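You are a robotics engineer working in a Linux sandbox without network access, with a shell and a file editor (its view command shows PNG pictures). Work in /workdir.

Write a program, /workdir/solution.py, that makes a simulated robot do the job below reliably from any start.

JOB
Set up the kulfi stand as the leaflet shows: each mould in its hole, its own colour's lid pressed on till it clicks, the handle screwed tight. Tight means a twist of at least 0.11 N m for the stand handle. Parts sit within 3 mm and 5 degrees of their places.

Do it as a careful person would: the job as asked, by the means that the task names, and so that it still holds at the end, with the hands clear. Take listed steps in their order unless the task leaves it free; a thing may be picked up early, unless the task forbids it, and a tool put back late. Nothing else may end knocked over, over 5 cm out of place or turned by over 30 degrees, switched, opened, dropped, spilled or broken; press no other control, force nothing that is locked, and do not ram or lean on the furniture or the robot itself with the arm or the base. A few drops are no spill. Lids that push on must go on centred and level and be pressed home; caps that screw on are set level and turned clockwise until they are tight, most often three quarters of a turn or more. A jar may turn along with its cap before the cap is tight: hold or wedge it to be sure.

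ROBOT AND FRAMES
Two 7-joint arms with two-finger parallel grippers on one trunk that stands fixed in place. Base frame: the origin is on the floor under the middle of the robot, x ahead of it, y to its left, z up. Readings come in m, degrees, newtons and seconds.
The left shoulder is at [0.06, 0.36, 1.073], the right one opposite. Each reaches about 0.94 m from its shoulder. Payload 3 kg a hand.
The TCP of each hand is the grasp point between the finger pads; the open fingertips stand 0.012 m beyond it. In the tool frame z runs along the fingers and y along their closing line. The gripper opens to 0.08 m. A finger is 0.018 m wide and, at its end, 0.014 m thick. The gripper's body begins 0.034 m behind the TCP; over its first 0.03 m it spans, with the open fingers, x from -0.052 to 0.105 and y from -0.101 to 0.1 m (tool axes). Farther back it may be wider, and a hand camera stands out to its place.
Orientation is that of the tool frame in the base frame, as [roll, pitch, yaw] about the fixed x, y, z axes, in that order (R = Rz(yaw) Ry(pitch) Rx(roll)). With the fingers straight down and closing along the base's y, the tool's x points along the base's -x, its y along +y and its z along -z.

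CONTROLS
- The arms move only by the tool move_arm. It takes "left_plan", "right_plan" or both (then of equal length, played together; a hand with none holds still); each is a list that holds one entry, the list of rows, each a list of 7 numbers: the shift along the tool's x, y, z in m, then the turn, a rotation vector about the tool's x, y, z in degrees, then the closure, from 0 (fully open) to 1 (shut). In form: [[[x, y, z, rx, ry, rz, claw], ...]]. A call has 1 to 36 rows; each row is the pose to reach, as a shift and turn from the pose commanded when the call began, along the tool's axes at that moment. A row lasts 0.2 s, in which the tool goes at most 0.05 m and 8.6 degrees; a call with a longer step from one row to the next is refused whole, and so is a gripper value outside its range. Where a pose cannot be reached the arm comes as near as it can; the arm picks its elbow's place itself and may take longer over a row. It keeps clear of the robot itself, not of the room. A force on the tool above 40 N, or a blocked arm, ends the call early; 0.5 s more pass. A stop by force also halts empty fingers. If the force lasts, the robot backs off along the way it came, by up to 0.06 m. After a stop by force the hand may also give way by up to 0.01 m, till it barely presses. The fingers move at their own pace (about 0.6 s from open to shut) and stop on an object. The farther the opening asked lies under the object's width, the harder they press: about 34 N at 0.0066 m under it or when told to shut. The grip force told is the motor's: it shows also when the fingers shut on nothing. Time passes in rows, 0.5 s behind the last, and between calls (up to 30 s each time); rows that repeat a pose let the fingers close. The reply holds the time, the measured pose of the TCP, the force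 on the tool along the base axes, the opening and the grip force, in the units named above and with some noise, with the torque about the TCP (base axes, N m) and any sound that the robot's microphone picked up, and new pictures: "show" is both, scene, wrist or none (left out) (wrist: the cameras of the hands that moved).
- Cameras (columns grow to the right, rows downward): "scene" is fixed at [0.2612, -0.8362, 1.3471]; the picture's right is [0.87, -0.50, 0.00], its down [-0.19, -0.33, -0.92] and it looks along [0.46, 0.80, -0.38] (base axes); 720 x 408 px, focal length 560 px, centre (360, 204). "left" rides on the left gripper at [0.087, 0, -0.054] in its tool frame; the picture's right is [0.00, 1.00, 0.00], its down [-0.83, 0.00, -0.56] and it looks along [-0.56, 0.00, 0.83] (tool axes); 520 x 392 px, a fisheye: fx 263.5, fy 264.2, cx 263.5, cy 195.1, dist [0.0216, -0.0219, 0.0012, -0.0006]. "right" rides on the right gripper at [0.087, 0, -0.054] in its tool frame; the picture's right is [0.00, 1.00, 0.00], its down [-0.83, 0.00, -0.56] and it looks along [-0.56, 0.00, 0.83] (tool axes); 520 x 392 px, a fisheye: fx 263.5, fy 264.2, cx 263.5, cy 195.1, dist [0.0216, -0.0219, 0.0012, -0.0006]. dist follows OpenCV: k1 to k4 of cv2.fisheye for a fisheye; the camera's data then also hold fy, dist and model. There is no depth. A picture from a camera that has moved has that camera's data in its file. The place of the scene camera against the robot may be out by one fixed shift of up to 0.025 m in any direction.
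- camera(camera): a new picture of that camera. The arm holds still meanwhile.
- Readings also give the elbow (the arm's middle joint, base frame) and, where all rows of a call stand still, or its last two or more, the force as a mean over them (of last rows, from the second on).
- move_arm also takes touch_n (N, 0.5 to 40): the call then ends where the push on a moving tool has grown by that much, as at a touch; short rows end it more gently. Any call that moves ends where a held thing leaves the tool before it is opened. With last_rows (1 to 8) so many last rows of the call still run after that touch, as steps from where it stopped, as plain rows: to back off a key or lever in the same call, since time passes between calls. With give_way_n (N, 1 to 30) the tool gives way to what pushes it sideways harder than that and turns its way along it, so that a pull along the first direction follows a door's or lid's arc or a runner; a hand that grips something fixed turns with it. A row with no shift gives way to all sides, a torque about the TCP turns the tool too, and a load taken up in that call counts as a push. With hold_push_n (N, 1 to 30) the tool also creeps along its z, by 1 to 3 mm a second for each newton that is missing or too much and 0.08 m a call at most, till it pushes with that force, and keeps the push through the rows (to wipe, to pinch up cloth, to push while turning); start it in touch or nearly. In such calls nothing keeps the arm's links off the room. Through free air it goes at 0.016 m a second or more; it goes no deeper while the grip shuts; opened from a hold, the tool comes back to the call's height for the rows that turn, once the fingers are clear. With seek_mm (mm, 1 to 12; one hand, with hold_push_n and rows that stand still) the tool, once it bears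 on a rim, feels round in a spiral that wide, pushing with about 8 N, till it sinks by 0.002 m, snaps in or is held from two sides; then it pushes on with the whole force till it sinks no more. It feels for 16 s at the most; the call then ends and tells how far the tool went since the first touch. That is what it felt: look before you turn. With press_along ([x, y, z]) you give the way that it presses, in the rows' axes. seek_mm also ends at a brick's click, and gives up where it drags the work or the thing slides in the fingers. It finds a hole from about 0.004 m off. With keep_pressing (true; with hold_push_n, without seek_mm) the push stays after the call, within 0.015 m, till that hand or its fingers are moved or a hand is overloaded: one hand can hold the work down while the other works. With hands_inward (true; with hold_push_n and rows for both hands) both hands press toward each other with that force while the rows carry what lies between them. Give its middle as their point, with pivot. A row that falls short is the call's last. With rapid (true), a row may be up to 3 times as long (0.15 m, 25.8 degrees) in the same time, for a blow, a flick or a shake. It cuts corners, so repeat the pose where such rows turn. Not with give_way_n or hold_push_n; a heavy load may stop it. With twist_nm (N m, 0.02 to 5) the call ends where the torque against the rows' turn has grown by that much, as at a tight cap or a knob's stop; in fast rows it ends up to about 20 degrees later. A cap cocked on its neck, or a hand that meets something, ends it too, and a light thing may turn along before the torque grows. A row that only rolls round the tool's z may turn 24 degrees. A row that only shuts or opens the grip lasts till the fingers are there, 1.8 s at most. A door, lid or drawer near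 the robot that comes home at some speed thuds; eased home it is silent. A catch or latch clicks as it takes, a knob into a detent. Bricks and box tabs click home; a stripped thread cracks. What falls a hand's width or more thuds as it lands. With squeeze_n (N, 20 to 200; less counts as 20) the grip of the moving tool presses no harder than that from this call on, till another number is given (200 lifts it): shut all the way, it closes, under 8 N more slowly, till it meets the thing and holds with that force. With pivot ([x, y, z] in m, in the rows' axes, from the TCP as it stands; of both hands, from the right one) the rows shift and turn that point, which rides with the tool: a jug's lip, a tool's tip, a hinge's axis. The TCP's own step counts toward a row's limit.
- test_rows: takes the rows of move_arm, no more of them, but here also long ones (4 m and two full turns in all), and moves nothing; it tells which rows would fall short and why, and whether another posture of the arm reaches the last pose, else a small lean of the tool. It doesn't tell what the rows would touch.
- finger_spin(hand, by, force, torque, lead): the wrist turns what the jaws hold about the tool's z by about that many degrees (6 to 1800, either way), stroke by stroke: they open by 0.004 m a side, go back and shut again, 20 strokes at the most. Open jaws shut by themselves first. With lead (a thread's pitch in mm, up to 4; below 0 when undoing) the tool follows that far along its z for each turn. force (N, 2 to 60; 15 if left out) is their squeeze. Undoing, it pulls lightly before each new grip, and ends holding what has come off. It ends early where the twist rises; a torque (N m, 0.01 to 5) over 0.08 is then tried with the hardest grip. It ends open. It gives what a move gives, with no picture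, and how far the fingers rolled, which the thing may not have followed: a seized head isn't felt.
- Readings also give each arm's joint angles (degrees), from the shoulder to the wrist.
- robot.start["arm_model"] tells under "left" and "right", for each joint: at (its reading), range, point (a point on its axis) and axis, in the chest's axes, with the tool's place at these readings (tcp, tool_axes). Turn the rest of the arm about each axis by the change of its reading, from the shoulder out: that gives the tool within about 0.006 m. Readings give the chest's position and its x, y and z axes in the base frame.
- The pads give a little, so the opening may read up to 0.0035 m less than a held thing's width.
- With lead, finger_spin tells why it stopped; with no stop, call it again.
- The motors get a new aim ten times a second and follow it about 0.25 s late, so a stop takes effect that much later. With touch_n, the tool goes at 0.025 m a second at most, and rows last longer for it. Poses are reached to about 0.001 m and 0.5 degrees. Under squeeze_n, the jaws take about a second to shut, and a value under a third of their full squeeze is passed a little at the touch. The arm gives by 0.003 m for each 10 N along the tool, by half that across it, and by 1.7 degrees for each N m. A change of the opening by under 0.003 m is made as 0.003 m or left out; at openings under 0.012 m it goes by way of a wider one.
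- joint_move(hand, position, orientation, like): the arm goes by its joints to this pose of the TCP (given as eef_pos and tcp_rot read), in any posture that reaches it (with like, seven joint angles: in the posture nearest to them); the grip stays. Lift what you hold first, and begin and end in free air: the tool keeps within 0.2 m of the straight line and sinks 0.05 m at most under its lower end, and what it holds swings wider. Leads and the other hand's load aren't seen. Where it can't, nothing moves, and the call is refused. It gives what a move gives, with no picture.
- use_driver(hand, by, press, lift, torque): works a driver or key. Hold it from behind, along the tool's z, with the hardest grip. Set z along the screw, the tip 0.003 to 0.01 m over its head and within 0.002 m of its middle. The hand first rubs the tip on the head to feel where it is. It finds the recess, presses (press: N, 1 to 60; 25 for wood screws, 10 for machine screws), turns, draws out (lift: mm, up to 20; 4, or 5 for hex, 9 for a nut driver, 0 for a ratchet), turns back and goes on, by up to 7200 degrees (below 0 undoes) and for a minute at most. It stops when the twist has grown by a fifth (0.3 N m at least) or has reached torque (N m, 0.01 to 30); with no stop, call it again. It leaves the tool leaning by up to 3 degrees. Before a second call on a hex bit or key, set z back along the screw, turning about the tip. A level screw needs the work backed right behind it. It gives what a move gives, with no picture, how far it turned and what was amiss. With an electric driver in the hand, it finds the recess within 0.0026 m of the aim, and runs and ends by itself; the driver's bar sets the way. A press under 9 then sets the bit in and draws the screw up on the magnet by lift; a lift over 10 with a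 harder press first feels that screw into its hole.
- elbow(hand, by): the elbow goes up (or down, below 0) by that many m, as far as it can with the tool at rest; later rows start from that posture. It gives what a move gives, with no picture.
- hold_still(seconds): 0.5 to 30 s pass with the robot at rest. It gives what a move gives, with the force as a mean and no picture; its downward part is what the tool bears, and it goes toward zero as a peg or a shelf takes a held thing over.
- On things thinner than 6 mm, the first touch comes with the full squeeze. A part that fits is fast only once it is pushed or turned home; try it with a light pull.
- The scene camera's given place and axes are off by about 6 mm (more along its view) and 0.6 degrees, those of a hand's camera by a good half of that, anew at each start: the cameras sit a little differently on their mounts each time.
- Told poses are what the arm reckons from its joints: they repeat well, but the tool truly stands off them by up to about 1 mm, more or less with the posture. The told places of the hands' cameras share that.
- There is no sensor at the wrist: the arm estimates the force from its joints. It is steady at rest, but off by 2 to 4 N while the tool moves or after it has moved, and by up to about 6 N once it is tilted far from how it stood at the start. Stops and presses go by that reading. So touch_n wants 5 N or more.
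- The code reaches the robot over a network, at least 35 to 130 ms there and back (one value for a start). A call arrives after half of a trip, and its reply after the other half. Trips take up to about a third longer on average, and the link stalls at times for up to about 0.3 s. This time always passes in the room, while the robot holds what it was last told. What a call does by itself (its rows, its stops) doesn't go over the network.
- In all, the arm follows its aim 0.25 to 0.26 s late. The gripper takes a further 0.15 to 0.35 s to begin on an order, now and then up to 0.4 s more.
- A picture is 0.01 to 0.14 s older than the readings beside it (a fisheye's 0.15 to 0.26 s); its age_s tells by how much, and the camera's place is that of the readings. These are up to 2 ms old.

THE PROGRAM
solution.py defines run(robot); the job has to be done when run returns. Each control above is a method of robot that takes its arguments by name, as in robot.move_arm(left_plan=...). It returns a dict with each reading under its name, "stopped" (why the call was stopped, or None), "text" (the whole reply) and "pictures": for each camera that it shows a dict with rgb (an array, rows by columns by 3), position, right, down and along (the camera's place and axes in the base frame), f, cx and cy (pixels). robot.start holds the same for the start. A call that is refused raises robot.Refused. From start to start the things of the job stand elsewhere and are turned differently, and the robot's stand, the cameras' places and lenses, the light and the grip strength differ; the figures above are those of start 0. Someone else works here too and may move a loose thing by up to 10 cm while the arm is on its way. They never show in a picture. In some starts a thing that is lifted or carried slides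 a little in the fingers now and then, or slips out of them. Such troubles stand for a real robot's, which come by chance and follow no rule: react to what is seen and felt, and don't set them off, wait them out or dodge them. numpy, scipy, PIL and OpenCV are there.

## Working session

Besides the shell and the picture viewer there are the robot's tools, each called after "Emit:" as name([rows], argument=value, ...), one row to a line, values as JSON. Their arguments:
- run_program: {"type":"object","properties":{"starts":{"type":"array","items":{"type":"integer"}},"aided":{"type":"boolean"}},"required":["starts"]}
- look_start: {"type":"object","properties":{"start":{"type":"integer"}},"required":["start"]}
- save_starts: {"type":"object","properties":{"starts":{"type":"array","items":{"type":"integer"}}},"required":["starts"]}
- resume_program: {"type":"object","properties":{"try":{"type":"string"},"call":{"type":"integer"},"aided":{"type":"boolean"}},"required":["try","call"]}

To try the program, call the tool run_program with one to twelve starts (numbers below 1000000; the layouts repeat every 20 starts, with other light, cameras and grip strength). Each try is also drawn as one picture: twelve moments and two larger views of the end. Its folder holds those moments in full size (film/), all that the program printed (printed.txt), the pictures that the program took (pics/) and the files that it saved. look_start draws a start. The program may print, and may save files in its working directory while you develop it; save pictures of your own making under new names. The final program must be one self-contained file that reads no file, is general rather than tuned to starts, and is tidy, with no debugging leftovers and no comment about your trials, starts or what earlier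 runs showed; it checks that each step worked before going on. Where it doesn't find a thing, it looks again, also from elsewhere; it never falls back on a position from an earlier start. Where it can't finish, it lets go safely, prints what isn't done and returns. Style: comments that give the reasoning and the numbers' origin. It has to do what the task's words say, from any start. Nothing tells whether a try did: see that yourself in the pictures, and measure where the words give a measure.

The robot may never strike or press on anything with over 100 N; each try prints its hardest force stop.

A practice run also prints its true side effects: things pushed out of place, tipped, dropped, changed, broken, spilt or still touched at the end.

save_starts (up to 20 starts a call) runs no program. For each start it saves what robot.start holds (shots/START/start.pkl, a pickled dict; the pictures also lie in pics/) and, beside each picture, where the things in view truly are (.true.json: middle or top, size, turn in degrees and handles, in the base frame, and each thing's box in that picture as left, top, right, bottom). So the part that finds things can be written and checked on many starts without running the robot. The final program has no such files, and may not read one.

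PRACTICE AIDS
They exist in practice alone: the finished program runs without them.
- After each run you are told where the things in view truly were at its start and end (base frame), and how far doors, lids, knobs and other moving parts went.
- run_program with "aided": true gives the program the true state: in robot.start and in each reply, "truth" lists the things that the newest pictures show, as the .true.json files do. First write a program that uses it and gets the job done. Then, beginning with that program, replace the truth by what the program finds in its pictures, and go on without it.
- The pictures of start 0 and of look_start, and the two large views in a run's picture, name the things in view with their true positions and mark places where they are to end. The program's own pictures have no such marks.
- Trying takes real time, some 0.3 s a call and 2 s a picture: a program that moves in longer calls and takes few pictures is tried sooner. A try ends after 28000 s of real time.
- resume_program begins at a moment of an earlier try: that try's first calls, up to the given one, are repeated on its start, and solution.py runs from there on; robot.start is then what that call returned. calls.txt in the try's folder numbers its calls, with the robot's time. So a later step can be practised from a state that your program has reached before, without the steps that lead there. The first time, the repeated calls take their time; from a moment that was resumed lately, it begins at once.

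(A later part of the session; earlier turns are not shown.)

View /workdir/v/nr.png

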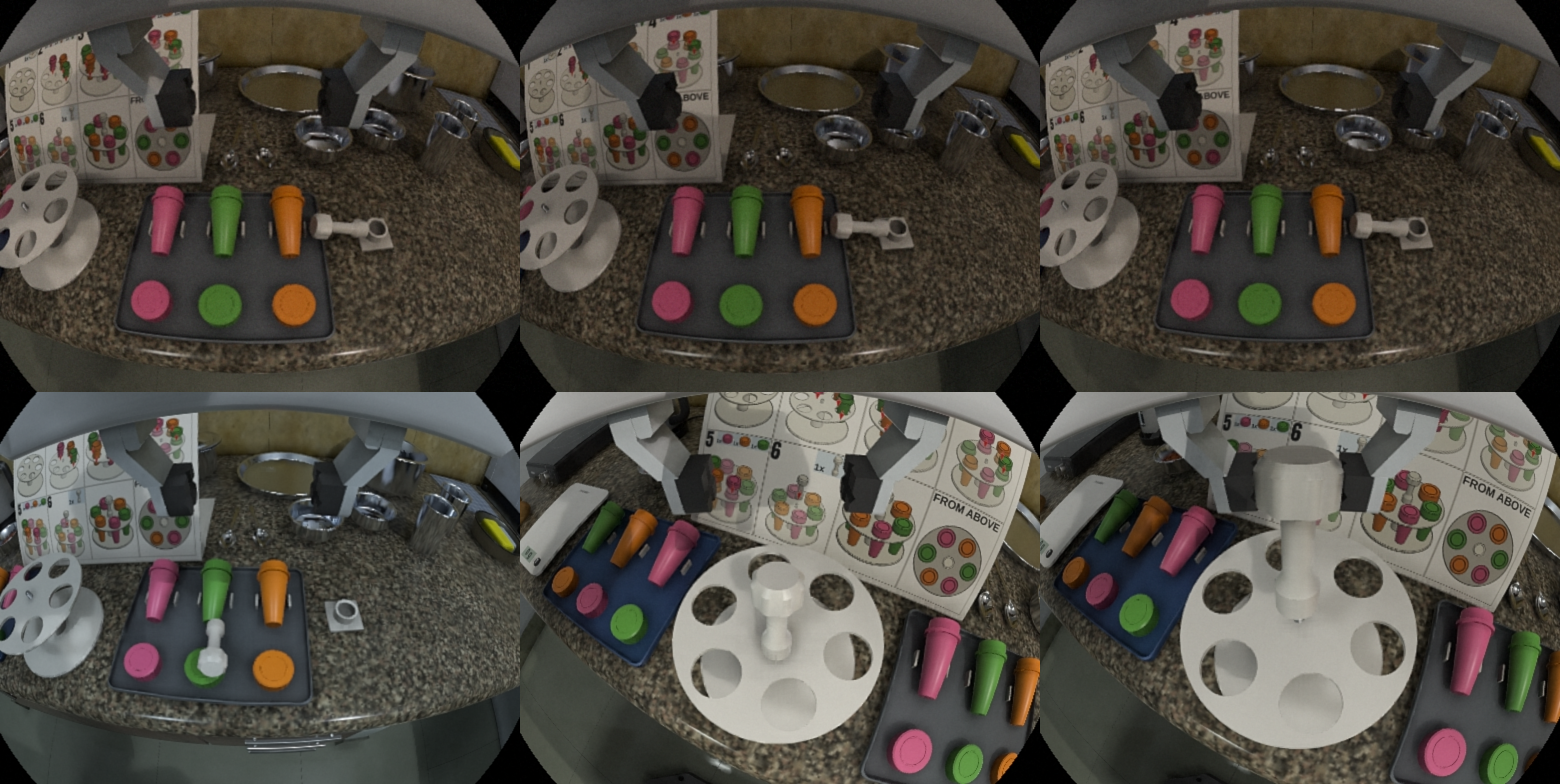

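```bash
cd /workdir && diff -r src /tmp/src_v6 && echo same; wc -l src/*; cat src/a_geom.py
```

```text
same
  179 src/a_geom.py
  376 src/b_vision.py
  214 src/c_arm.py
  655 src/d_job.py
 1424 total
"""Set up the kulfi stand: six moulds, their six lids, then the handle.

The moulds lie on their sides, so one hand picks each up by its cone and offers it to the other,
which takes it by the neck and lowers it into its hole. Lids and handle go straight to the stand.
Everything is found by fitting the outline of its shape to the hand cameras' pictures, just before
it is used. Lengths are in m, angles in degrees, forces in N, all in the base frame.
"""
from contextlib import suppress
from dataclasses import dataclass
from functools import cached_property, partial
from itertools import product

import cv2
import numpy as np
from scipy.ndimage import gaussian_filter1d
from scipy.spatial.transform import Rotation

X, Y, Z = np.eye(3)

# The leaflet's plan, hole by hole, anticlockwise seen from above and starting with the far left
# hole (30 degrees left of straight ahead). Its steps 2 and 4 deal with the first three holes of
# ORDER, steps 3 and 5 with the other three, and step 6 is the handle.
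PLAN = ("pink", "green", "orange", "pink", "green", "orange")
FIRST_HOLE = 30
ORDER = (0, 5, 4, 3, 2, 1)

# Measured sizes of the worktop, the trays and the stand.
WORKTOP = 0.860
TRAY_FLOOR = WORKTOP + 0.004
PLATE_TOP = WORKTOP + 0.082
PLATE_RADIUS = 0.089
HOLE_RING = 0.060
HOLE_RADIUS = 0.0202

# Measured shapes. Each is a stack of truncated cones (from, to, radius at from, radius at to)
# along the part's axis, with zero at the face that is on top when the part is in its place.
SHAPES = {
    "mould": ((-0.087, -0.018, 0.0104, 0.019), (-0.018, -0.013, 0.0221, 0.0221), (-0.013, 0.0, 0.0189, 0.0189)),
    "lid": ((-0.0172, -0.0014, 0.0231, 0.0231), (-0.0014, 0.0, 0.0231, 0.0218)),
    "handle": ((-0.0745, -0.061, 0.011, 0.011), (-0.061, -0.052, 0.011, 0.007), (-0.052, -0.0175, 0.007, 0.007),
               (-0.0175, -0.0037, 0.0157, 0.0157), (-0.0037, 0.0, 0.0157, 0.013)),
}
KNOB_SHAPE = SHAPES["handle"][3:]
STAND_SHAPE = ((-0.082, 0.0, PLATE_RADIUS, PLATE_RADIUS),)
# How far each part's top stands over the plate when it is home, and what shows of it there.
SEATED_TOP = {"mould": 0.018, "lid": 0.0207, "handle": 0.075}
SEATED_SHAPES = {"mould": ((-0.017, -0.0137, 0.0225, 0.0225), (-0.0137, -0.0008, 0.0194, 0.0194)),
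                 "lid": ((-0.0203, -0.017, 0.0225, 0.0225), *SHAPES["lid"]), "handle": SHAPES["handle"]}
# The ways in which a loose part rests: the slope of its axis (a lying one rests on its two widest
# ends), the height of its top face over the tray's floor, and how far behind that face the middle
# of its picture from above is. The handle only lies if it has fallen.
POSTURES = {"mould": ((9, 0.0245, 0.044),), "lid": ((90, 0.0175, 0.005),),
            "handle": ((90, 0.0755, 0.008), (5, 0.016, 0.037))}
# The parts' hues in the hand cameras' pictures.
HUES = {"pink": 340, "orange": 30, "green": 101}


class Setback(Exception):
    """A step went wrong in a way that a fresh attempt may put right."""


# ---------------------------------------------------------------------------------- geometry

def unit(v):
    return v / (np.linalg.norm(v, axis=-1, keepdims=True) + 1e-12)


def turn(axis, degrees):
    return Rotation.from_rotvec(np.multiply(axis, degrees), degrees=True).as_matrix()


def heading(degrees):
    a = np.radians(degrees)
    return np.stack([np.cos(a), np.sin(a), np.zeros_like(a)], -1)


def bearing(v):
    return np.degrees(np.arctan2(v[1], v[0]))


def wrapped(degrees, period=360):
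    return (degrees + period / 2) % period - period / 2


def angle_between(a, b):
    return np.degrees(np.arctan2(np.linalg.norm(np.cross(a, b)), a @ b))


def swing(a, b):
    """The smallest rotation that takes direction a to direction b."""
    return turn(unit(np.cross(a, b)), angle_between(a, b))


def hand_axes(yaw, lean):
    """Fingers down, leaning towards the heading yaw, with the camera on the side they lean from."""
    return turn(Z, yaw) @ turn(Y, 180 - lean)


@dataclass(eq=False)
class Pose:
    at: np.ndarray
    axes: np.ndarray

    @property
    def axis(self):
        return self.axes[:, 2]

    @property
    def upright(self):
        return self.axis[2] > 0.7

    def __matmul__(self, other):
        return Pose(self.at + self.axes @ other.at, self.axes @ other.axes)

    def inverse(self):
        return Pose(-self.axes.T @ self.at, self.axes.T)

    def shifted(self, by):
        return Pose(self.at + by, self.axes)

    def backed(self, by):
        return self.shifted(-by * self.axis)

    def raised_to(self, height):
        return self.shifted(max(0, height - self.at[2]) * Z)

    def nudged(self, step):
        """Moved by step[:3] and turned about its own place by the rotation vector step[3:] (radians)."""
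        return Pose(self.at + step[:3], Rotation.from_rotvec(step[3:]).as_matrix() @ self.axes)

    def local(self, points):
        return (points - self.at) @ self.axes

    def world(self, points):
        return self.at + points @ self.axes.T

    def distance(self, other):
        return np.linalg.norm(self.at - other.at)


ORIGIN = Pose(np.zeros(3), np.eye(3))


def pointing(at, axis=Z):
    """A pose for a round thing, of which only the place and the axis matter."""
    side = unit(np.cross(X if abs(axis[0]) < 0.9 else Y, axis))
    return Pose(np.array(at, float), np.column_stack([side, np.cross(axis, side), axis]))


def pierces(shape, pose, eye, points, upto=np.inf):
    """Tell which sight lines from the eye through the points meet a shape; upto=1 ends them at the points."""
    e, d = pose.local(eye), (points - eye) @ pose.axes
    rise = np.where(abs(d[..., 2]) < 1e-9, 1e-9, d[..., 2])
    met = np.zeros(rise.shape, bool)
    for s0, s1, r0, r1 in shape:
        # Within a cone's slab, (distance from the axis)^2 - radius^2 is a parabola along the line.
        slope = (r1 - r0) / (s1 - s0)
        ends = (s0 - e[2]) / rise, (s1 - e[2]) / rise
        first, last = np.maximum(np.minimum(*ends), 0), np.minimum(np.maximum(*ends), upto)
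        r = r0 + slope * (e[2] - s0)
        a = (d[..., :2] ** 2).sum(-1) - (slope * rise) ** 2
        b = d[..., :2] @ e[:2] - slope * rise * r
        c = e[:2] @ e[:2] - r * r
        for t in (first, last, np.clip(-b / (a + 1e-15), first, last)):
            met |= (first < last) & (a * t * t + 2 * b * t + c < 0)
    return met


def gap(shape, pose, points):
    """The distance of each point from a shape, below zero inside it."""
    p = pose.local(points)
    off_axis, along = np.hypot(p[..., 0], p[..., 1]), p[..., 2]
    gaps = []
    for s0, s1, r0, r1 in shape:
        a, b = off_axis - np.interp(along, (s0, s1), (r0, r1)), np.maximum(s0 - along, along - s1)
        gaps.append(np.where((a > 0) & (b > 0), np.hypot(a, b), np.maximum(a, b)))
    return np.min(gaps, axis=0)
```

```bash
cd /workdir && cat src/b_vision.py
```

```text
# ------------------------------------------------------------------------------------ vision

class View:
    """A hand camera's picture, with the pose of the tool and the shapes of the hand that are in the way."""

    def __init__(self, picture, tool, screens, mount_error=ORIGIN):
        self.picture, self.tool, self.screens = picture, tool, screens
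        self.told = Pose(np.array(picture["position"]),
                         np.column_stack([picture[k] for k in ("right", "down", "along")]))
        self.camera, self.calibrated = self.told @ mount_error, mount_error is not ORIGIN
        self.focal = np.array([picture["f"], picture["fy"]])
        self.centre = np.array([picture["cx"], picture["cy"]])
        self.maps = {}

    @property
    def eye(self):
        return self.camera.at

    def pixels(self, points):
        """OpenCV's fisheye model."""
        p = self.camera.local(points)
        r = np.hypot(p[..., 0], p[..., 1]) + 1e-12
        t = np.arctan2(r, p[..., 2])
        bent = t * np.polyval([*self.picture["dist"][::-1], 1], np.minimum(t, 1.5) ** 2)
        return self.centre + self.focal * p[..., :2] * (bent / r)[..., None]

    def shows(self, points, screens=()):
        # The picture is black beyond about one focal length from its centre.
        uv = self.pixels(points)
        shown = ((uv > 3) & (uv < np.array(self.picture["rgb"].shape[1::-1]) - 4)).all(-1)
        shown &= np.linalg.norm(uv - self.centre, axis=-1) < 0.96 * self.focal[0]
        for shape, pose in (*self.screens, *screens):
            shown &= ~pierces(shape, pose, self.eye, points, upto=1)
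        return shown

    def sample(self, image, points):
        uv = self.pixels(points).astype(np.float32)
        return cv2.remap(image, uv[..., 0], uv[..., 1], cv2.INTER_LINEAR)

    @cached_property
    def smooth(self):
        return cv2.GaussianBlur(self.picture["rgb"].astype(np.float32), (0, 0), 0.7)

    @cached_property
    def brightness(self):
        """The 15 grey levels keep the grain of dark pixels from passing for colour."""
        return self.smooth.max(-1) + 15

    def strength(self, colour):
        """How much of a colour each pixel has. Being linear in the light, it keeps blurred edges in place."""
        if colour not in self.maps:
            r, g, b = np.moveaxis(self.smooth, -1, 0)
            chroma = (r - (g + b) / 2) + 0.866j * (g - b)
            if colour == "white":
                value = (r + g + b) / 3 - abs(chroma)
            else:
                chroma = chroma * np.exp(-1j * np.radians(HUES[colour]))
                value = np.maximum(chroma.real - abs(chroma.imag), 0)
            self.maps[colour] = value.astype(np.float32)
        return self.maps[colour]

    def likeness(self, colour):
        """From 0 to 1, how surely each pixel has the colour, in light or shade."""
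        if colour == "white":
            # Lit white plastic is some 140 grey levels or more.
            return np.clip(self.strength(colour) / 140, 0, 1)
        # The granite is a dull orange, so the orange parts (saturation over 0.6) get a higher bar.
        least = 0.40 if colour == "orange" else 0.15
        return np.clip((self.strength(colour) / self.brightness - least) / 0.12, 0, 1)


def silhouette(shape, pose, eye):
    """Points about 2 mm apart on a shape's outline as seen from the eye, and the outward direction at each."""
    e = pose.local(eye)
    points, tangents = [], []
    for s0, s1, r0, r1 in shape:
        for s, r in ((s0, r0), (s1, r1)):
            out = heading(np.linspace(0, 360, int(r * 3000), endpoint=False))
            points.append(r * out + s * Z)
            tangents.append(np.cross(Z, out))
        slope = (r1 - r0) / (s1 - s0)
        graze = (r0 + slope * (e[2] - s0)) / (np.hypot(e[0], e[1]) + 1e-9)
        if abs(graze) < 1:
            s = np.arange(s0 + 0.001, s1, 0.002)[:, None]
            for side in (-1, 1):
                out = heading(bearing(e) + side * np.degrees(np.arccos(graze)))
                points.append((r0 + slope * (s - s0)) * out + s * Z)
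                tangents.append(np.tile(Z + slope * out, (len(s), 1)))
    # Of all these rims and flanks, the outline is what has the shape on one side only.
    points = pose.world(np.vstack(points))
    normals = unit(np.cross(np.vstack(tangents) @ pose.axes.T, points - eye))
    ahead, behind = (pierces(shape, pose, eye, points + k * normals) for k in (0.0002, -0.0002))
    normals[ahead] *= -1
    return points[ahead != behind], normals[ahead != behind]


def circle(pose, radius, eye, count):
    out = heading(np.linspace(0, 360, count, endpoint=False)) @ pose.axes.T
    points = pose.at + radius * out
    normals = unit(np.cross(np.cross(pose.axis, out), points - eye))
    return points, normals * np.sign((normals * out).sum(-1))[:, None]


def hole_pose(stand, hole, height=0.0):
    """The pose that far over a hole's middle; hole None is the stud in the middle of the plate."""
    return stand @ ORIGIN.shifted(height * Z + (0 if hole is None else HOLE_RING * heading(60 * hole)))


def levelled(stand):
    """A fit lets the stand's height and tilt give a little; they are known, and must not drift from fit to fit."""
    return Pose(np.r_[stand.at[:2], PLATE_TOP], turn(Z, bearing(stand.axes[:, 0])))


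def seated_solids(stand, seated):
    return {hole: (SEATED_SHAPES[kind], hole_pose(stand, hole, SEATED_TOP[kind])) for hole, kind in seated.items()}


def find_edges(view, colour, points, normals, span):
    """Search across an outline, span pixels each way, for the step down from the thing's colour.

    Gives the step's offset, a weight for its clearness and the size of a pixel there.
    """
    pixel = np.linalg.norm(points - view.eye, axis=-1) / view.focal[0]
    if not len(points):
        return pixel, pixel, pixel
    steps = np.arange(-span - 2, span + 2.01, 0.25)
    lines = points[:, None] + (pixel[:, None] * steps)[..., None] * normals[:, None]
    # A wide search would catch on shadows, which the likeness hardly shows.
    image = 60 * view.likeness(colour) if span > 14 else view.strength(colour)
    fall = -4 * gaussian_filter1d(view.sample(image, lines), 3, axis=1, order=1, mode="nearest")
    peak = np.zeros(fall.shape, bool)
    peak[:, 1:-1] = (fall[:, 1:-1] >= fall[:, :-2]) & (fall[:, 1:-1] > fall[:, 2:])
    score = np.where(peak & (abs(steps) <= span), fall * np.exp(-0.5 * (steps / span) ** 2), 0)
    best = np.clip(score.argmax(1), 1, len(steps) - 2)
    before, top, after = (fall[np.arange(len(points)), best + k] for k in (-1, 0, 1))
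    offset = steps[best] + 0.25 * np.clip(0.5 * (after - before) / (2 * top - before - after + 1e-9), -1, 1)
    # Grain makes slopes of up to 1.5 grey levels a pixel.
    weight = np.where(score.max(1) > 0, np.clip((top - 1.5) / 6, 0, 1), 0)
    return offset * pixel, weight, pixel


def part_outline(view, shape, colour, screens=()):
    """The visible outline of one part as a function of its pose, in the form that fit() takes."""
    def outline(pose):
        points, normals = silhouette(shape, pose, view.eye)
        shown = view.shows(points, screens)
        return [(view, colour, points[shown], normals[shown])]
    return outline


def stand_outline(view, seated, screens=()):
    """The same for the stand: its rim, its empty holes and the parts that are in it."""
    def outline(pose):
        solids = seated_solids(pose, seated)
        rings = [circle(pose, PLATE_RADIUS, view.eye, 120)]
        for hole in set(range(6)) - set(seated):
            points, normals = circle(hole_pose(pose, hole), HOLE_RADIUS, view.eye, 45)
            rings.append((points, -normals))
        points, normals = (np.vstack(column) for column in zip(*rings))
        shown = view.shows(points, (*screens, *solids.values()))
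        pieces = [(view, "white", points[shown], normals[shown])]
        for hole in set(seated) - {None}:
            others = [solid for k, solid in solids.items() if k != hole]
            pieces += part_outline(view, solids[hole][0], PLAN[hole], (*screens, *others))(solids[hole][1])
        return pieces
    return outline


def joined(outlines):
    return lambda pose: [piece for outline in outlines for piece in outline(pose)]


def measure(pieces, span):
    """For all pieces of an outline: points, normals, and what find_edges gives for them."""
    found = [(*piece[2:], *find_edges(*piece, span)) for piece in pieces]
    return (np.concatenate(column) for column in zip(*found))


def agreement(pieces, within=0.001):
    """The share of an outline that has an edge in the picture within a small distance or 1.5 pixels."""
    _, _, offsets, weights, pixel = measure(pieces, 4)
    if len(offsets) < 20:
        return 0.0
    return float(np.mean((weights > 0.2) & (abs(offsets) < np.maximum(within, 1.5 * pixel))))


def motion_rows(points, normals, about):
    """How far a small shift and turn carries each point along its normal."""
    return np.hstack([normals, np.cross(points - about, normals)])


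def robust_step(rows, offsets, weights, scale, prior_rows, prior_offsets):
    """Least squares that gives up on edges lying more than a few times scale from the rest."""
    step = np.zeros(rows.shape[1])
    for soften in (4, 2, 1, 1):
        w = weights / (1 + ((rows @ step - offsets) / (soften * scale)) ** 2) ** 2 / (2 * scale) ** 2
        step = np.linalg.solve((rows.T * w) @ rows + prior_rows.T @ prior_rows,
                               (rows.T * w) @ offsets + prior_rows.T @ prior_offsets)
    return step


def fit(outline, guess, leeway, frame=ORIGIN.axes, spans=(12, 8, 4, 3, 2)):
    """Pull an outline onto the picture's edges; gives the agreement and the pose.

    leeway is how far the guess may be off along and about the three axes of frame; spans is how
    many pixels each round searches, from coarse to fine.
    """
    prior = np.kron(np.eye(2), frame.T) / np.r_[leeway[:3], np.radians(leeway[3:])][:, None]
    pose, moved = guess, np.zeros(6)
    for span in spans:
        points, normals, offsets, weights, pixel = measure(outline(pose), span)
        step = robust_step(motion_rows(points, normals, pose.at), offsets, weights, pixel * max(0.7, span / 4),
                           prior, -prior @ moved)
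        pose, moved = pose.nudged(step), moved + step
    return agreement(outline(pose)), pose


def best_fit(fits):
    return max(fits, key=lambda found: found[0], default=(0.0, None))


def calibrate(views, stand):
    """Find how a hand's camera sits on its mount from views of the empty stand at different hand angles.

    The unknowns are the mount's error (6), the stand's pose (6) and the arm's own error in each
    view (3); the leeways of the first and last are the robot's stated errors. Gives the worst
    agreement, the mount's error and the stand's pose.
    """
    leeway = np.r_[[0.004] * 3, np.radians([0.4] * 3), 0.02, 0.02, 0.0003, np.radians([0.05, 0.05, 10]),
                   [0.0004] * (3 * len(views))]
    error, stand, moved = ORIGIN, levelled(stand), np.zeros(len(leeway))
    for span in (14, 10, 6, 4, 2, 2):
        blocks, scores = [], []
        for k, view in enumerate(views):
            own = slice(12 + 3 * k, 15 + 3 * k)
            view.camera = view.told @ error
            pieces = stand_outline(view, {})(stand.shifted(moved[own]))
            points, normals, *edges = measure(pieces, span)
            rows = np.zeros((len(points), len(leeway)))
            rows[:, :6] = -motion_rows(view.camera.local(points), normals @ view.camera.axes, 0)
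            rows[:, 6:12] = motion_rows(points, normals, stand.at)
            rows[:, own] = normals
            blocks.append((rows, *edges))
            scores.append(agreement(pieces))
        rows, offsets, weights, pixel = (np.concatenate(column) for column in zip(*blocks))
        step = robust_step(rows, offsets, weights, pixel * max(0.7, span / 4), np.diag(1 / leeway), -moved / leeway)
        error, stand, moved = error @ ORIGIN.nudged(step[:6]), stand.nudged(step[6:12]), moved + step
    return min(scores), error, stand


# Searches lay the picture onto a level grid; cells of 2 mm land well within a fit's reach.
CELL = 0.002


def grid(centre, half):
    steps = np.arange(-round(half / CELL), round(half / CELL) + 1) * CELL
    return centre + steps[:, None, None] * X + steps[None, :, None] * Y


def footprint(shape, pose, half):
    """Which cells of a grid round the origin a shape covers when seen from straight above."""
    return pierces(shape, pose, 100 * Z, grid(np.zeros(3), half))


def spots(view, likeness, centre, half, footprints, least, most):
    """Where one of the footprints matches the picture laid onto the level plane through centre.

    Gives the best few as (place, index of the footprint). The match is the likeness inside the
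    footprint less that in a band 4 to 10 mm outside it.
    """
    cells = grid(centre, half)
    plane = view.sample(likeness, cells)
    scores = []
    for inside in footprints:
        away = cv2.distanceTransform((~inside).astype(np.uint8), cv2.DIST_L2, 3)
        band = (away >= 2) & (away <= 5)
        scores.append(cv2.filter2D(plane, -1, (inside / inside.sum() - band / band.sum()).astype(np.float32)))
    score, which = np.max(scores, axis=0), np.argmax(scores, axis=0)
    peaks = np.argwhere((score >= cv2.dilate(score, np.ones((15, 15), np.uint8))) & (score > least))
    return [(cells[p], which[p]) for p in sorted(map(tuple, peaks), key=lambda p: -score[p])[:most]]


# The stand only slides and turns, but a camera that is not yet calibrated also sees it higher or lower.
STAND_LEEWAY = (0.01, 0.01, 0.0003, 0.05, 0.05, 10)
UNCALIBRATED_LEEWAY = (0.01, 0.01, 0.004, 0.4, 0.4, 10)


def search_stand(view, near, half, seated, screens=()):
    """Search for the stand round a pose, turned by less than half the angle between two holes."""
    poses = [Pose(np.zeros(3), turn(Z, by) @ near.axes) for by in range(-30, 30, 5)]
    footprints = [footprint(STAND_SHAPE, ORIGIN, 0.1) for _ in poses]
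    for plate, pose in zip(footprints, poses):
        for hole in set(range(6)) - set(seated):
            plate &= ~footprint(((-0.01, 0, HOLE_RADIUS, HOLE_RADIUS),), hole_pose(pose, hole), 0.1)
    likeness = np.max([view.likeness(colour) for colour in ("white", *(HUES if seated else ()))], axis=0)
    outline = stand_outline(view, seated, screens)
    leeway = STAND_LEEWAY if view.calibrated else UNCALIBRATED_LEEWAY
    return best_fit(fit(outline, poses[k].shifted(at), leeway)
                    for at, k in spots(view, likeness, near.at, half, footprints, 0.1, 6))


# A part in plain view stands out along three quarters of its outline or more, and under glare along
# half of it; an outline laid where there is no part reaches about a third. A search, which tries
# many places, asks for more than the check of one known place.
FOUND, CONFIRMED = 0.66, 0.45


def stands_out(pieces):
    """The share of an outline that has the part's colour 3 mm inside it and not 3 mm outside."""
    (view, colour, points, normals), = pieces
    if len(points) < 20:
        return 0.0
    inside, outside = view.sample(view.likeness(colour), points + np.multiply.outer((-0.003, 0.003), normals))
    bar = 0.65 * max(np.median(inside), 0.6)
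    return float(np.mean((inside > bar) & (outside < bar)))


def fit_loose(views, kind, colour, guess):
    """Fit a loose part. From one view its height and tilt are taken as guessed; two views measure them too."""
    # A standing handle's white foot is lost against its white holder, so only the knob is fitted.
    knob = kind == "handle" and guess.upright
    outlines = [part_outline(view, KNOB_SHAPE if knob else SHAPES[kind], colour) for view in views]
    leeway = (0.01, 0.01, 0.0002, 0.3, 0.3, 10) if len(views) == 1 else (0.01, 0.01, 0.005, 5, 5, 10)
    edges, pose = fit(joined(outlines), guess, leeway, spans=(12, 8, 6, 4, 3, 2))
    score = min(stands_out(outline(pose)) for outline in outlines)
    if kind != "handle":
        return score, pose
    # There are other white things about, but only the handle is white all along its stem, which
    # in shade is still 0.4 times as bright as the knob. The test ends short of the foot's dark socket.
    line = pose.world(np.linspace(0, -0.058, 15)[None, :, None] * Z)
    knob_white, *stem_white = views[0].sample(views[0].strength(colour), line)[0]
    return min(score, edges) * (min(stem_white) > 0.35 * knob_white), pose


def search_loose(view, kind, colour, centre, half):
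    """The loose parts of one kind and colour that the view shows round a place, best first."""
    found = []
    for slope, top, middle in POSTURES[kind]:
        axes = [turn(Z, yaw) @ turn(Y, -slope) @ X for yaw in range(0, 360 if slope < 90 else 1, 15)]
        poses = [pointing(middle * axis, axis) for axis in axes]
        footprints = [footprint(SHAPES[kind], pose, 0.062) for pose in poses]
        level = np.r_[centre[:2], TRAY_FLOOR + top - poses[0].at[2]]
        fits = [fit_loose([view], kind, colour, poses[k].shifted(at))
                for at, k in spots(view, view.likeness(colour), level, half, footprints, 0.2, 12)]
        found += [pose for score, pose in sorted(fits, key=lambda f: -f[0]) if score > FOUND]
    if kind == "lid":
        # From above, the wide end of a mould looks much like a lid.
        moulds = search_loose(view, "mould", colour, centre, half + 0.04)
        found = [pose for pose in found if all(gap(SHAPES["mould"], mould, pose.at) > 0.01 for mould in moulds)]
    return found


def fit_held(views, tool, part):
    """Find how a part sits in a hand; gives the agreement and its pose in tool axes.

    Between flat pads it can slide and pitch, and rock a little; it turns about the TCP as it does.
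    """
    outlines = joined([part_outline(view, part.shape, part.colour) for view in views])
    rock = 4 if part.kind == "mould" else 1
    leeway = (0.004, 0.001, 0.004, rock, 6, rock)

    def outline(pose):
        return outlines(pose @ part.pose)
    score, pose = fit(outline, tool, leeway, tool.axes)
    # One fit reaches over about 5 mm and 10 degrees, so others start farther off, in two rings.
    for shift, pitch in ((0.009, 18), (0.017, 34)):
        slides = [Pose(np.array([x, 0, z]), turn(Y, by))
                  for x, z, by in product((0, -shift, shift), (0, 0.009), (0, -pitch, pitch))]
        slid = best_fit(fit(outline, tool @ slide, leeway, tool.axes, (28, 18, 12, 8, 4, 3, 2)) for slide in slides)
        # Starting afresh from the better fit frees it from the pull of its first guess.
        score, pose = fit(outline, slid[1] if slid[0] > score + 0.04 else pose, leeway, tool.axes, (6, 4, 3, 2))
        if score > 0.6:
            break
    return score, tool.inverse() @ pose @ part.pose
```

```bash
cd /workdir && cat src/c_arm.py
```

```text
# -------------------------------------------------------------------------------------- arms

FULL_OPENING = 0.08
# A little under the 0.05 m and 8.6 degrees that a row may have.
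ROW_SHIFT, ROW_TURN, MOST_ROWS = 0.04, 7.5, 36
# The arm gives by 0.003 m for each 10 N along the tool.
GIVE = 0.0003
# From the arm's model: the wrist lies 0.207 m behind the TCP and 0.088 m to the side of the tool's
# axis, and gets 0.719 m from the shoulder at most. Some is kept in hand against a straight elbow.
WRIST_BACK, WRIST_ASIDE, REACH = 0.207, 0.088, 0.703
# The last joint turns 164 degrees either way from its middle.
WRIST_RANGE = 155
# With the TCP at this height, a hand and the longest part (0.088 m) pass over the filled stand.
TRAVEL_HEIGHT = PLATE_TOP + 0.118


def hand_points(opening):
    """Points on the hand's outside in tool axes, from the gripper's data: palm, camera and fingers."""
    palm = product((-0.022, 0, 0.022), np.linspace(-0.101, 0.101, 21), (-0.034,))
    ends = product((-0.022, 0, 0.022), (-0.101, 0.101), (-0.045, -0.056, -0.07, -0.09))
    camera = product((0.085, 0.105), (-0.016, 0.016), (-0.034,))
    edges = [side * (opening / 2 + depth) for side in (-1, 1) for depth in (0, 0.007, 0.014)]
    fingers = product((-0.009, 0, 0.009), edges, (0.012, 0.004, -0.004, -0.012))
    return np.array([*palm, *ends, *camera, (-0.052, 0, -0.064), *fingers])


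def still(count):
    return [np.zeros(6)] * count


def rolling(degrees, pace):
    """Rows that roll the tool about its own axis, clockwise seen from above, by at most pace a row."""
    return [(0, 0, 0, 0, 0, by) for by in np.linspace(0, degrees, int(abs(degrees) / pace) + 2)[1:]]


@dataclass(eq=False)
class Part:
    """A mould, a lid or the handle; its pose is in tool axes while a hand holds it."""
    kind: str
    colour: str
    pose: Pose

    def __str__(self):
        return f"{self.colour} {self.kind}"

    @property
    def shape(self):
        return SHAPES[self.kind]


class Arm:
    def __init__(self, robot, name):
        self.robot, self.name = robot, name
        self.side = 1 if name == "left" else -1
        self.shoulder = np.array([0.06, 0.36 * self.side, 1.073])
        self.mount_error = ORIGIN
        self.held = None
        # The grasp with which the held part was picked up; None if the other hand passed it over.
        self.source = None
        self.heard_click = False
        self.read(robot.start)
        self.aim, self.opening = self.pose, FULL_OPENING

    def read(self, reply):
        axes = Rotation.from_euler("xyz", reply[f"{self.name}_tcp_rot"], degrees=True).as_matrix()
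        self.pose = Pose(np.array(reply[f"{self.name}_eef_pos"]), axes)
        self.width = reply[f"{self.name}_grip_width"]
        self.twist = reply[f"{self.name}_ft_torque"][2]
        self.heard_click |= any(line.startswith("heard") and ("snap" in line or "click" in line)
                                for line in reply["text"].splitlines())
        self.reply = reply

    def call(self, control, **arguments):
        try:
            self.read(control(**arguments))
        except self.robot.Refused as refusal:
            raise Setback(f"a move of the {self.name} arm was refused: {refusal}") from refusal
        # The thinnest thing to hold is the handle's stem, 0.014 m across.
        if self.held and self.width < 0.009:
            part, self.held, self.aim = self.held, None, self.pose
            raise Setback(f"the {part} slipped out of the {self.name} hand")

    def view(self):
        """The picture in the latest reply. The fingers and the palm, taken as cones, hide part of it."""
        finger, palm = ((-0.05, 0.014, 0.022, 0.012),), ((-0.1, 0.1, 0.036, 0.036),)
        screens = [(finger, self.pose @ ORIGIN.shifted(side * (self.width / 2 + 0.014) * Y)) for side in (-1, 1)]
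        screens.append((palm, self.pose @ pointing(-0.064 * Z, Y)))
        return View(self.reply["pictures"][self.name], self.pose, screens, self.mount_error)

    def overreach(self, pose):
        """By how much a pose is too far away, below zero if it is not."""
        v = pose.backed(WRIST_BACK).at - self.shoulder
        along = v @ pose.axis
        return np.hypot(np.linalg.norm(v - along * pose.axis) - WRIST_ASIDE, along) - REACH

    def reachable(self, pose):
        """The pose, drawn in towards the shoulder as far as need be."""
        while self.overreach(pose) > 0.005:
            pose = pose.shifted(0.005 * unit((self.shoulder - pose.at) * (1, 1, 0)))
        return pose

    def azimuth(self, at):
        return bearing(at - self.shoulder)

    def neutral_yaw(self, at):
        """The hand's heading with the last joint in the middle of its range: 45 degrees inwards of the arm's."""
        return self.azimuth(at) - 45 * self.side

    def wrist(self, pose):
        """The last joint's angle in a pose."""
        return wrapped(bearing(np.cross(pose.axes[:, 1], Z)) - self.neutral_yaw(pose.at))

    def play(self, rows, show="none", **options):
        """Run rows of shift and turn; tells whether the call was stopped."""
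        closure = float(1 - self.opening / FULL_OPENING)
        plan = [[*map(float, row), closure] for row in rows]
        self.call(self.robot.move_arm, **{f"{self.name}_plan": [plan]}, show=show, **options)
        return bool(self.reply["stopped"])

    def follow(self, goals, step=ROW_SHIFT, rest=0, show="none", **options):
        """Go through poses in straight lines; tells whether the arm was stopped on the way."""
        poses = [self.aim]
        for goal in goals:
            start = poses[-1]
            if self.overreach(goal) > max(0.011, self.overreach(start) + 0.001):
                raise Setback(f"the {self.name} arm would have to stretch too far")
            spin = Rotation.from_matrix(start.axes.T @ goal.axes).as_rotvec(degrees=True)
            count = int(max(goal.distance(start) / step, np.linalg.norm(spin) / ROW_TURN)) + 1
            poses += [Pose(start.at + (goal.at - start.at) * k / count, start.axes @ turn(spin, k / count))
                      for k in range(1, count + 1)]
        poses = poses[1:] + poses[-1:] * rest
        for first in range(0, len(poses), MOST_ROWS):
            batch, back = poses[first:first + MOST_ROWS], self.aim.inverse()
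            rows = [[*(back @ p).at, *Rotation.from_matrix((back @ p).axes).as_rotvec(degrees=True)] for p in batch]
            stopped = self.play(rows, show if first + MOST_ROWS >= len(poses) else "none", **options)
            # Rows count from the commanded pose, which is not told: it is tracked here and pulled
            # towards the readings, and after a stop or a shortfall it is where the tool is.
            miss = self.pose.at - batch[-1].at
            if stopped or np.linalg.norm(miss) > 0.003 or angle_between(self.pose.axis, batch[-1].axis) > 1.5:
                self.aim = self.pose
            else:
                spin = Rotation.from_matrix(self.pose.axes @ batch[-1].axes.T).as_rotvec()
                self.aim = batch[-1].nudged(0.5 * np.r_[miss, spin])
            if stopped:
                return True
        return False

    def move(self, *goals, opening=None, **options):
        """Go through free air."""
        self.opening = self.opening if opening is None else opening
        if self.follow(goals, **options):
            raise Setback(f"the {self.name} arm was stopped: {self.reply['stopped']}")
        if self.pose.distance(goals[-1]) > 0.015 or angle_between(self.pose.axis, goals[-1].axis) > 5:
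            raise Setback(f"the {self.name} arm fell short")

    def route(self, goal):
        """Up, across and down to a pose, turning the hand the way round that its last joint can go."""
        first, last = self.wrist(self.aim), self.wrist(goal)
        if np.linalg.norm((goal.at - self.aim.at)[:2]) < 0.03 and abs(last - first) < 20:
            return [goal]
        start, end = (self.reachable(pose.raised_to(TRAVEL_HEIGHT)) for pose in (self.aim, goal))
        middle = (start.at + end.at) / 2
        halfway = self.reachable(Pose(middle, hand_axes(self.neutral_yaw(middle) + (first + last) / 2, 0)))
        steps = ((start, self.aim.at[2] < TRAVEL_HEIGHT - 0.005), (halfway, abs(last - first) > 135),
                 (end, goal.at[2] < TRAVEL_HEIGHT - 0.005), (goal, True))
        return [pose for pose, needed in steps if needed]

    def look(self, *goals, **options):
        """Go through poses and take a picture. It is up to 0.26 s old, so the arm first rests for two rows."""
        self.move(*(goals or [self.aim]), rest=2, show="wrist", **options)
        return self.view()

    def look_from(self, pose, opening=None):
        return self.look(*self.route(self.reachable(pose)), opening=opening)

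    def feel(self, goal, force, step=0.005):
        """Go towards a pose until something is touched; tells whether it was."""
        return self.follow([goal], step=step, touch_n=force)

    def grip(self, opening, **options):
        """Open or shut the hand. A part that jumps in the closing jaws ends the call before they are done."""
        self.opening = opening
        if self.play(still(2), **options):
            self.play(still(2), **options)

    def let_go(self, opening):
        self.held = None
        self.grip(opening)

    def press(self, force, rows, **options):
        """Push straight down through the rows; tells whether the call was stopped."""
        down = -Z @ self.aim.axes
        stopped = self.play(rows, hold_push_n=force, press_along=[*map(float, down)], **options)
        self.aim = self.pose if stopped else self.pose.shifted(-force * GIVE * Z)
        return stopped

    def ease(self):
        """Take the push off, so that the hand does not sink when it opens."""
        self.follow([self.pose])

    def raise_elbow(self):
        """Turning the hand far makes the elbow swing out to the side, where it could meet the room."""
        elbow = np.array(self.reply[f"{self.name}_elbow"])
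        if abs((elbow - self.shoulder) @ np.cross(Z, heading(self.azimuth(self.pose.at)))) > 0.12:
            self.call(self.robot.elbow, hand=self.name, by=0.3)

    def refold(self, pose):
        """Go to a pose by the joints, in the posture that the arm began with: the way out of a joint's stop."""
        self.call(self.robot.joint_move, hand=self.name, position=pose.at.tolist(),
                  orientation=Rotation.from_matrix(pose.axes).as_euler("xyz", degrees=True).tolist(),
                  like=list(self.robot.start[f"{self.name}_joint angles"]))
        self.aim = self.pose
```

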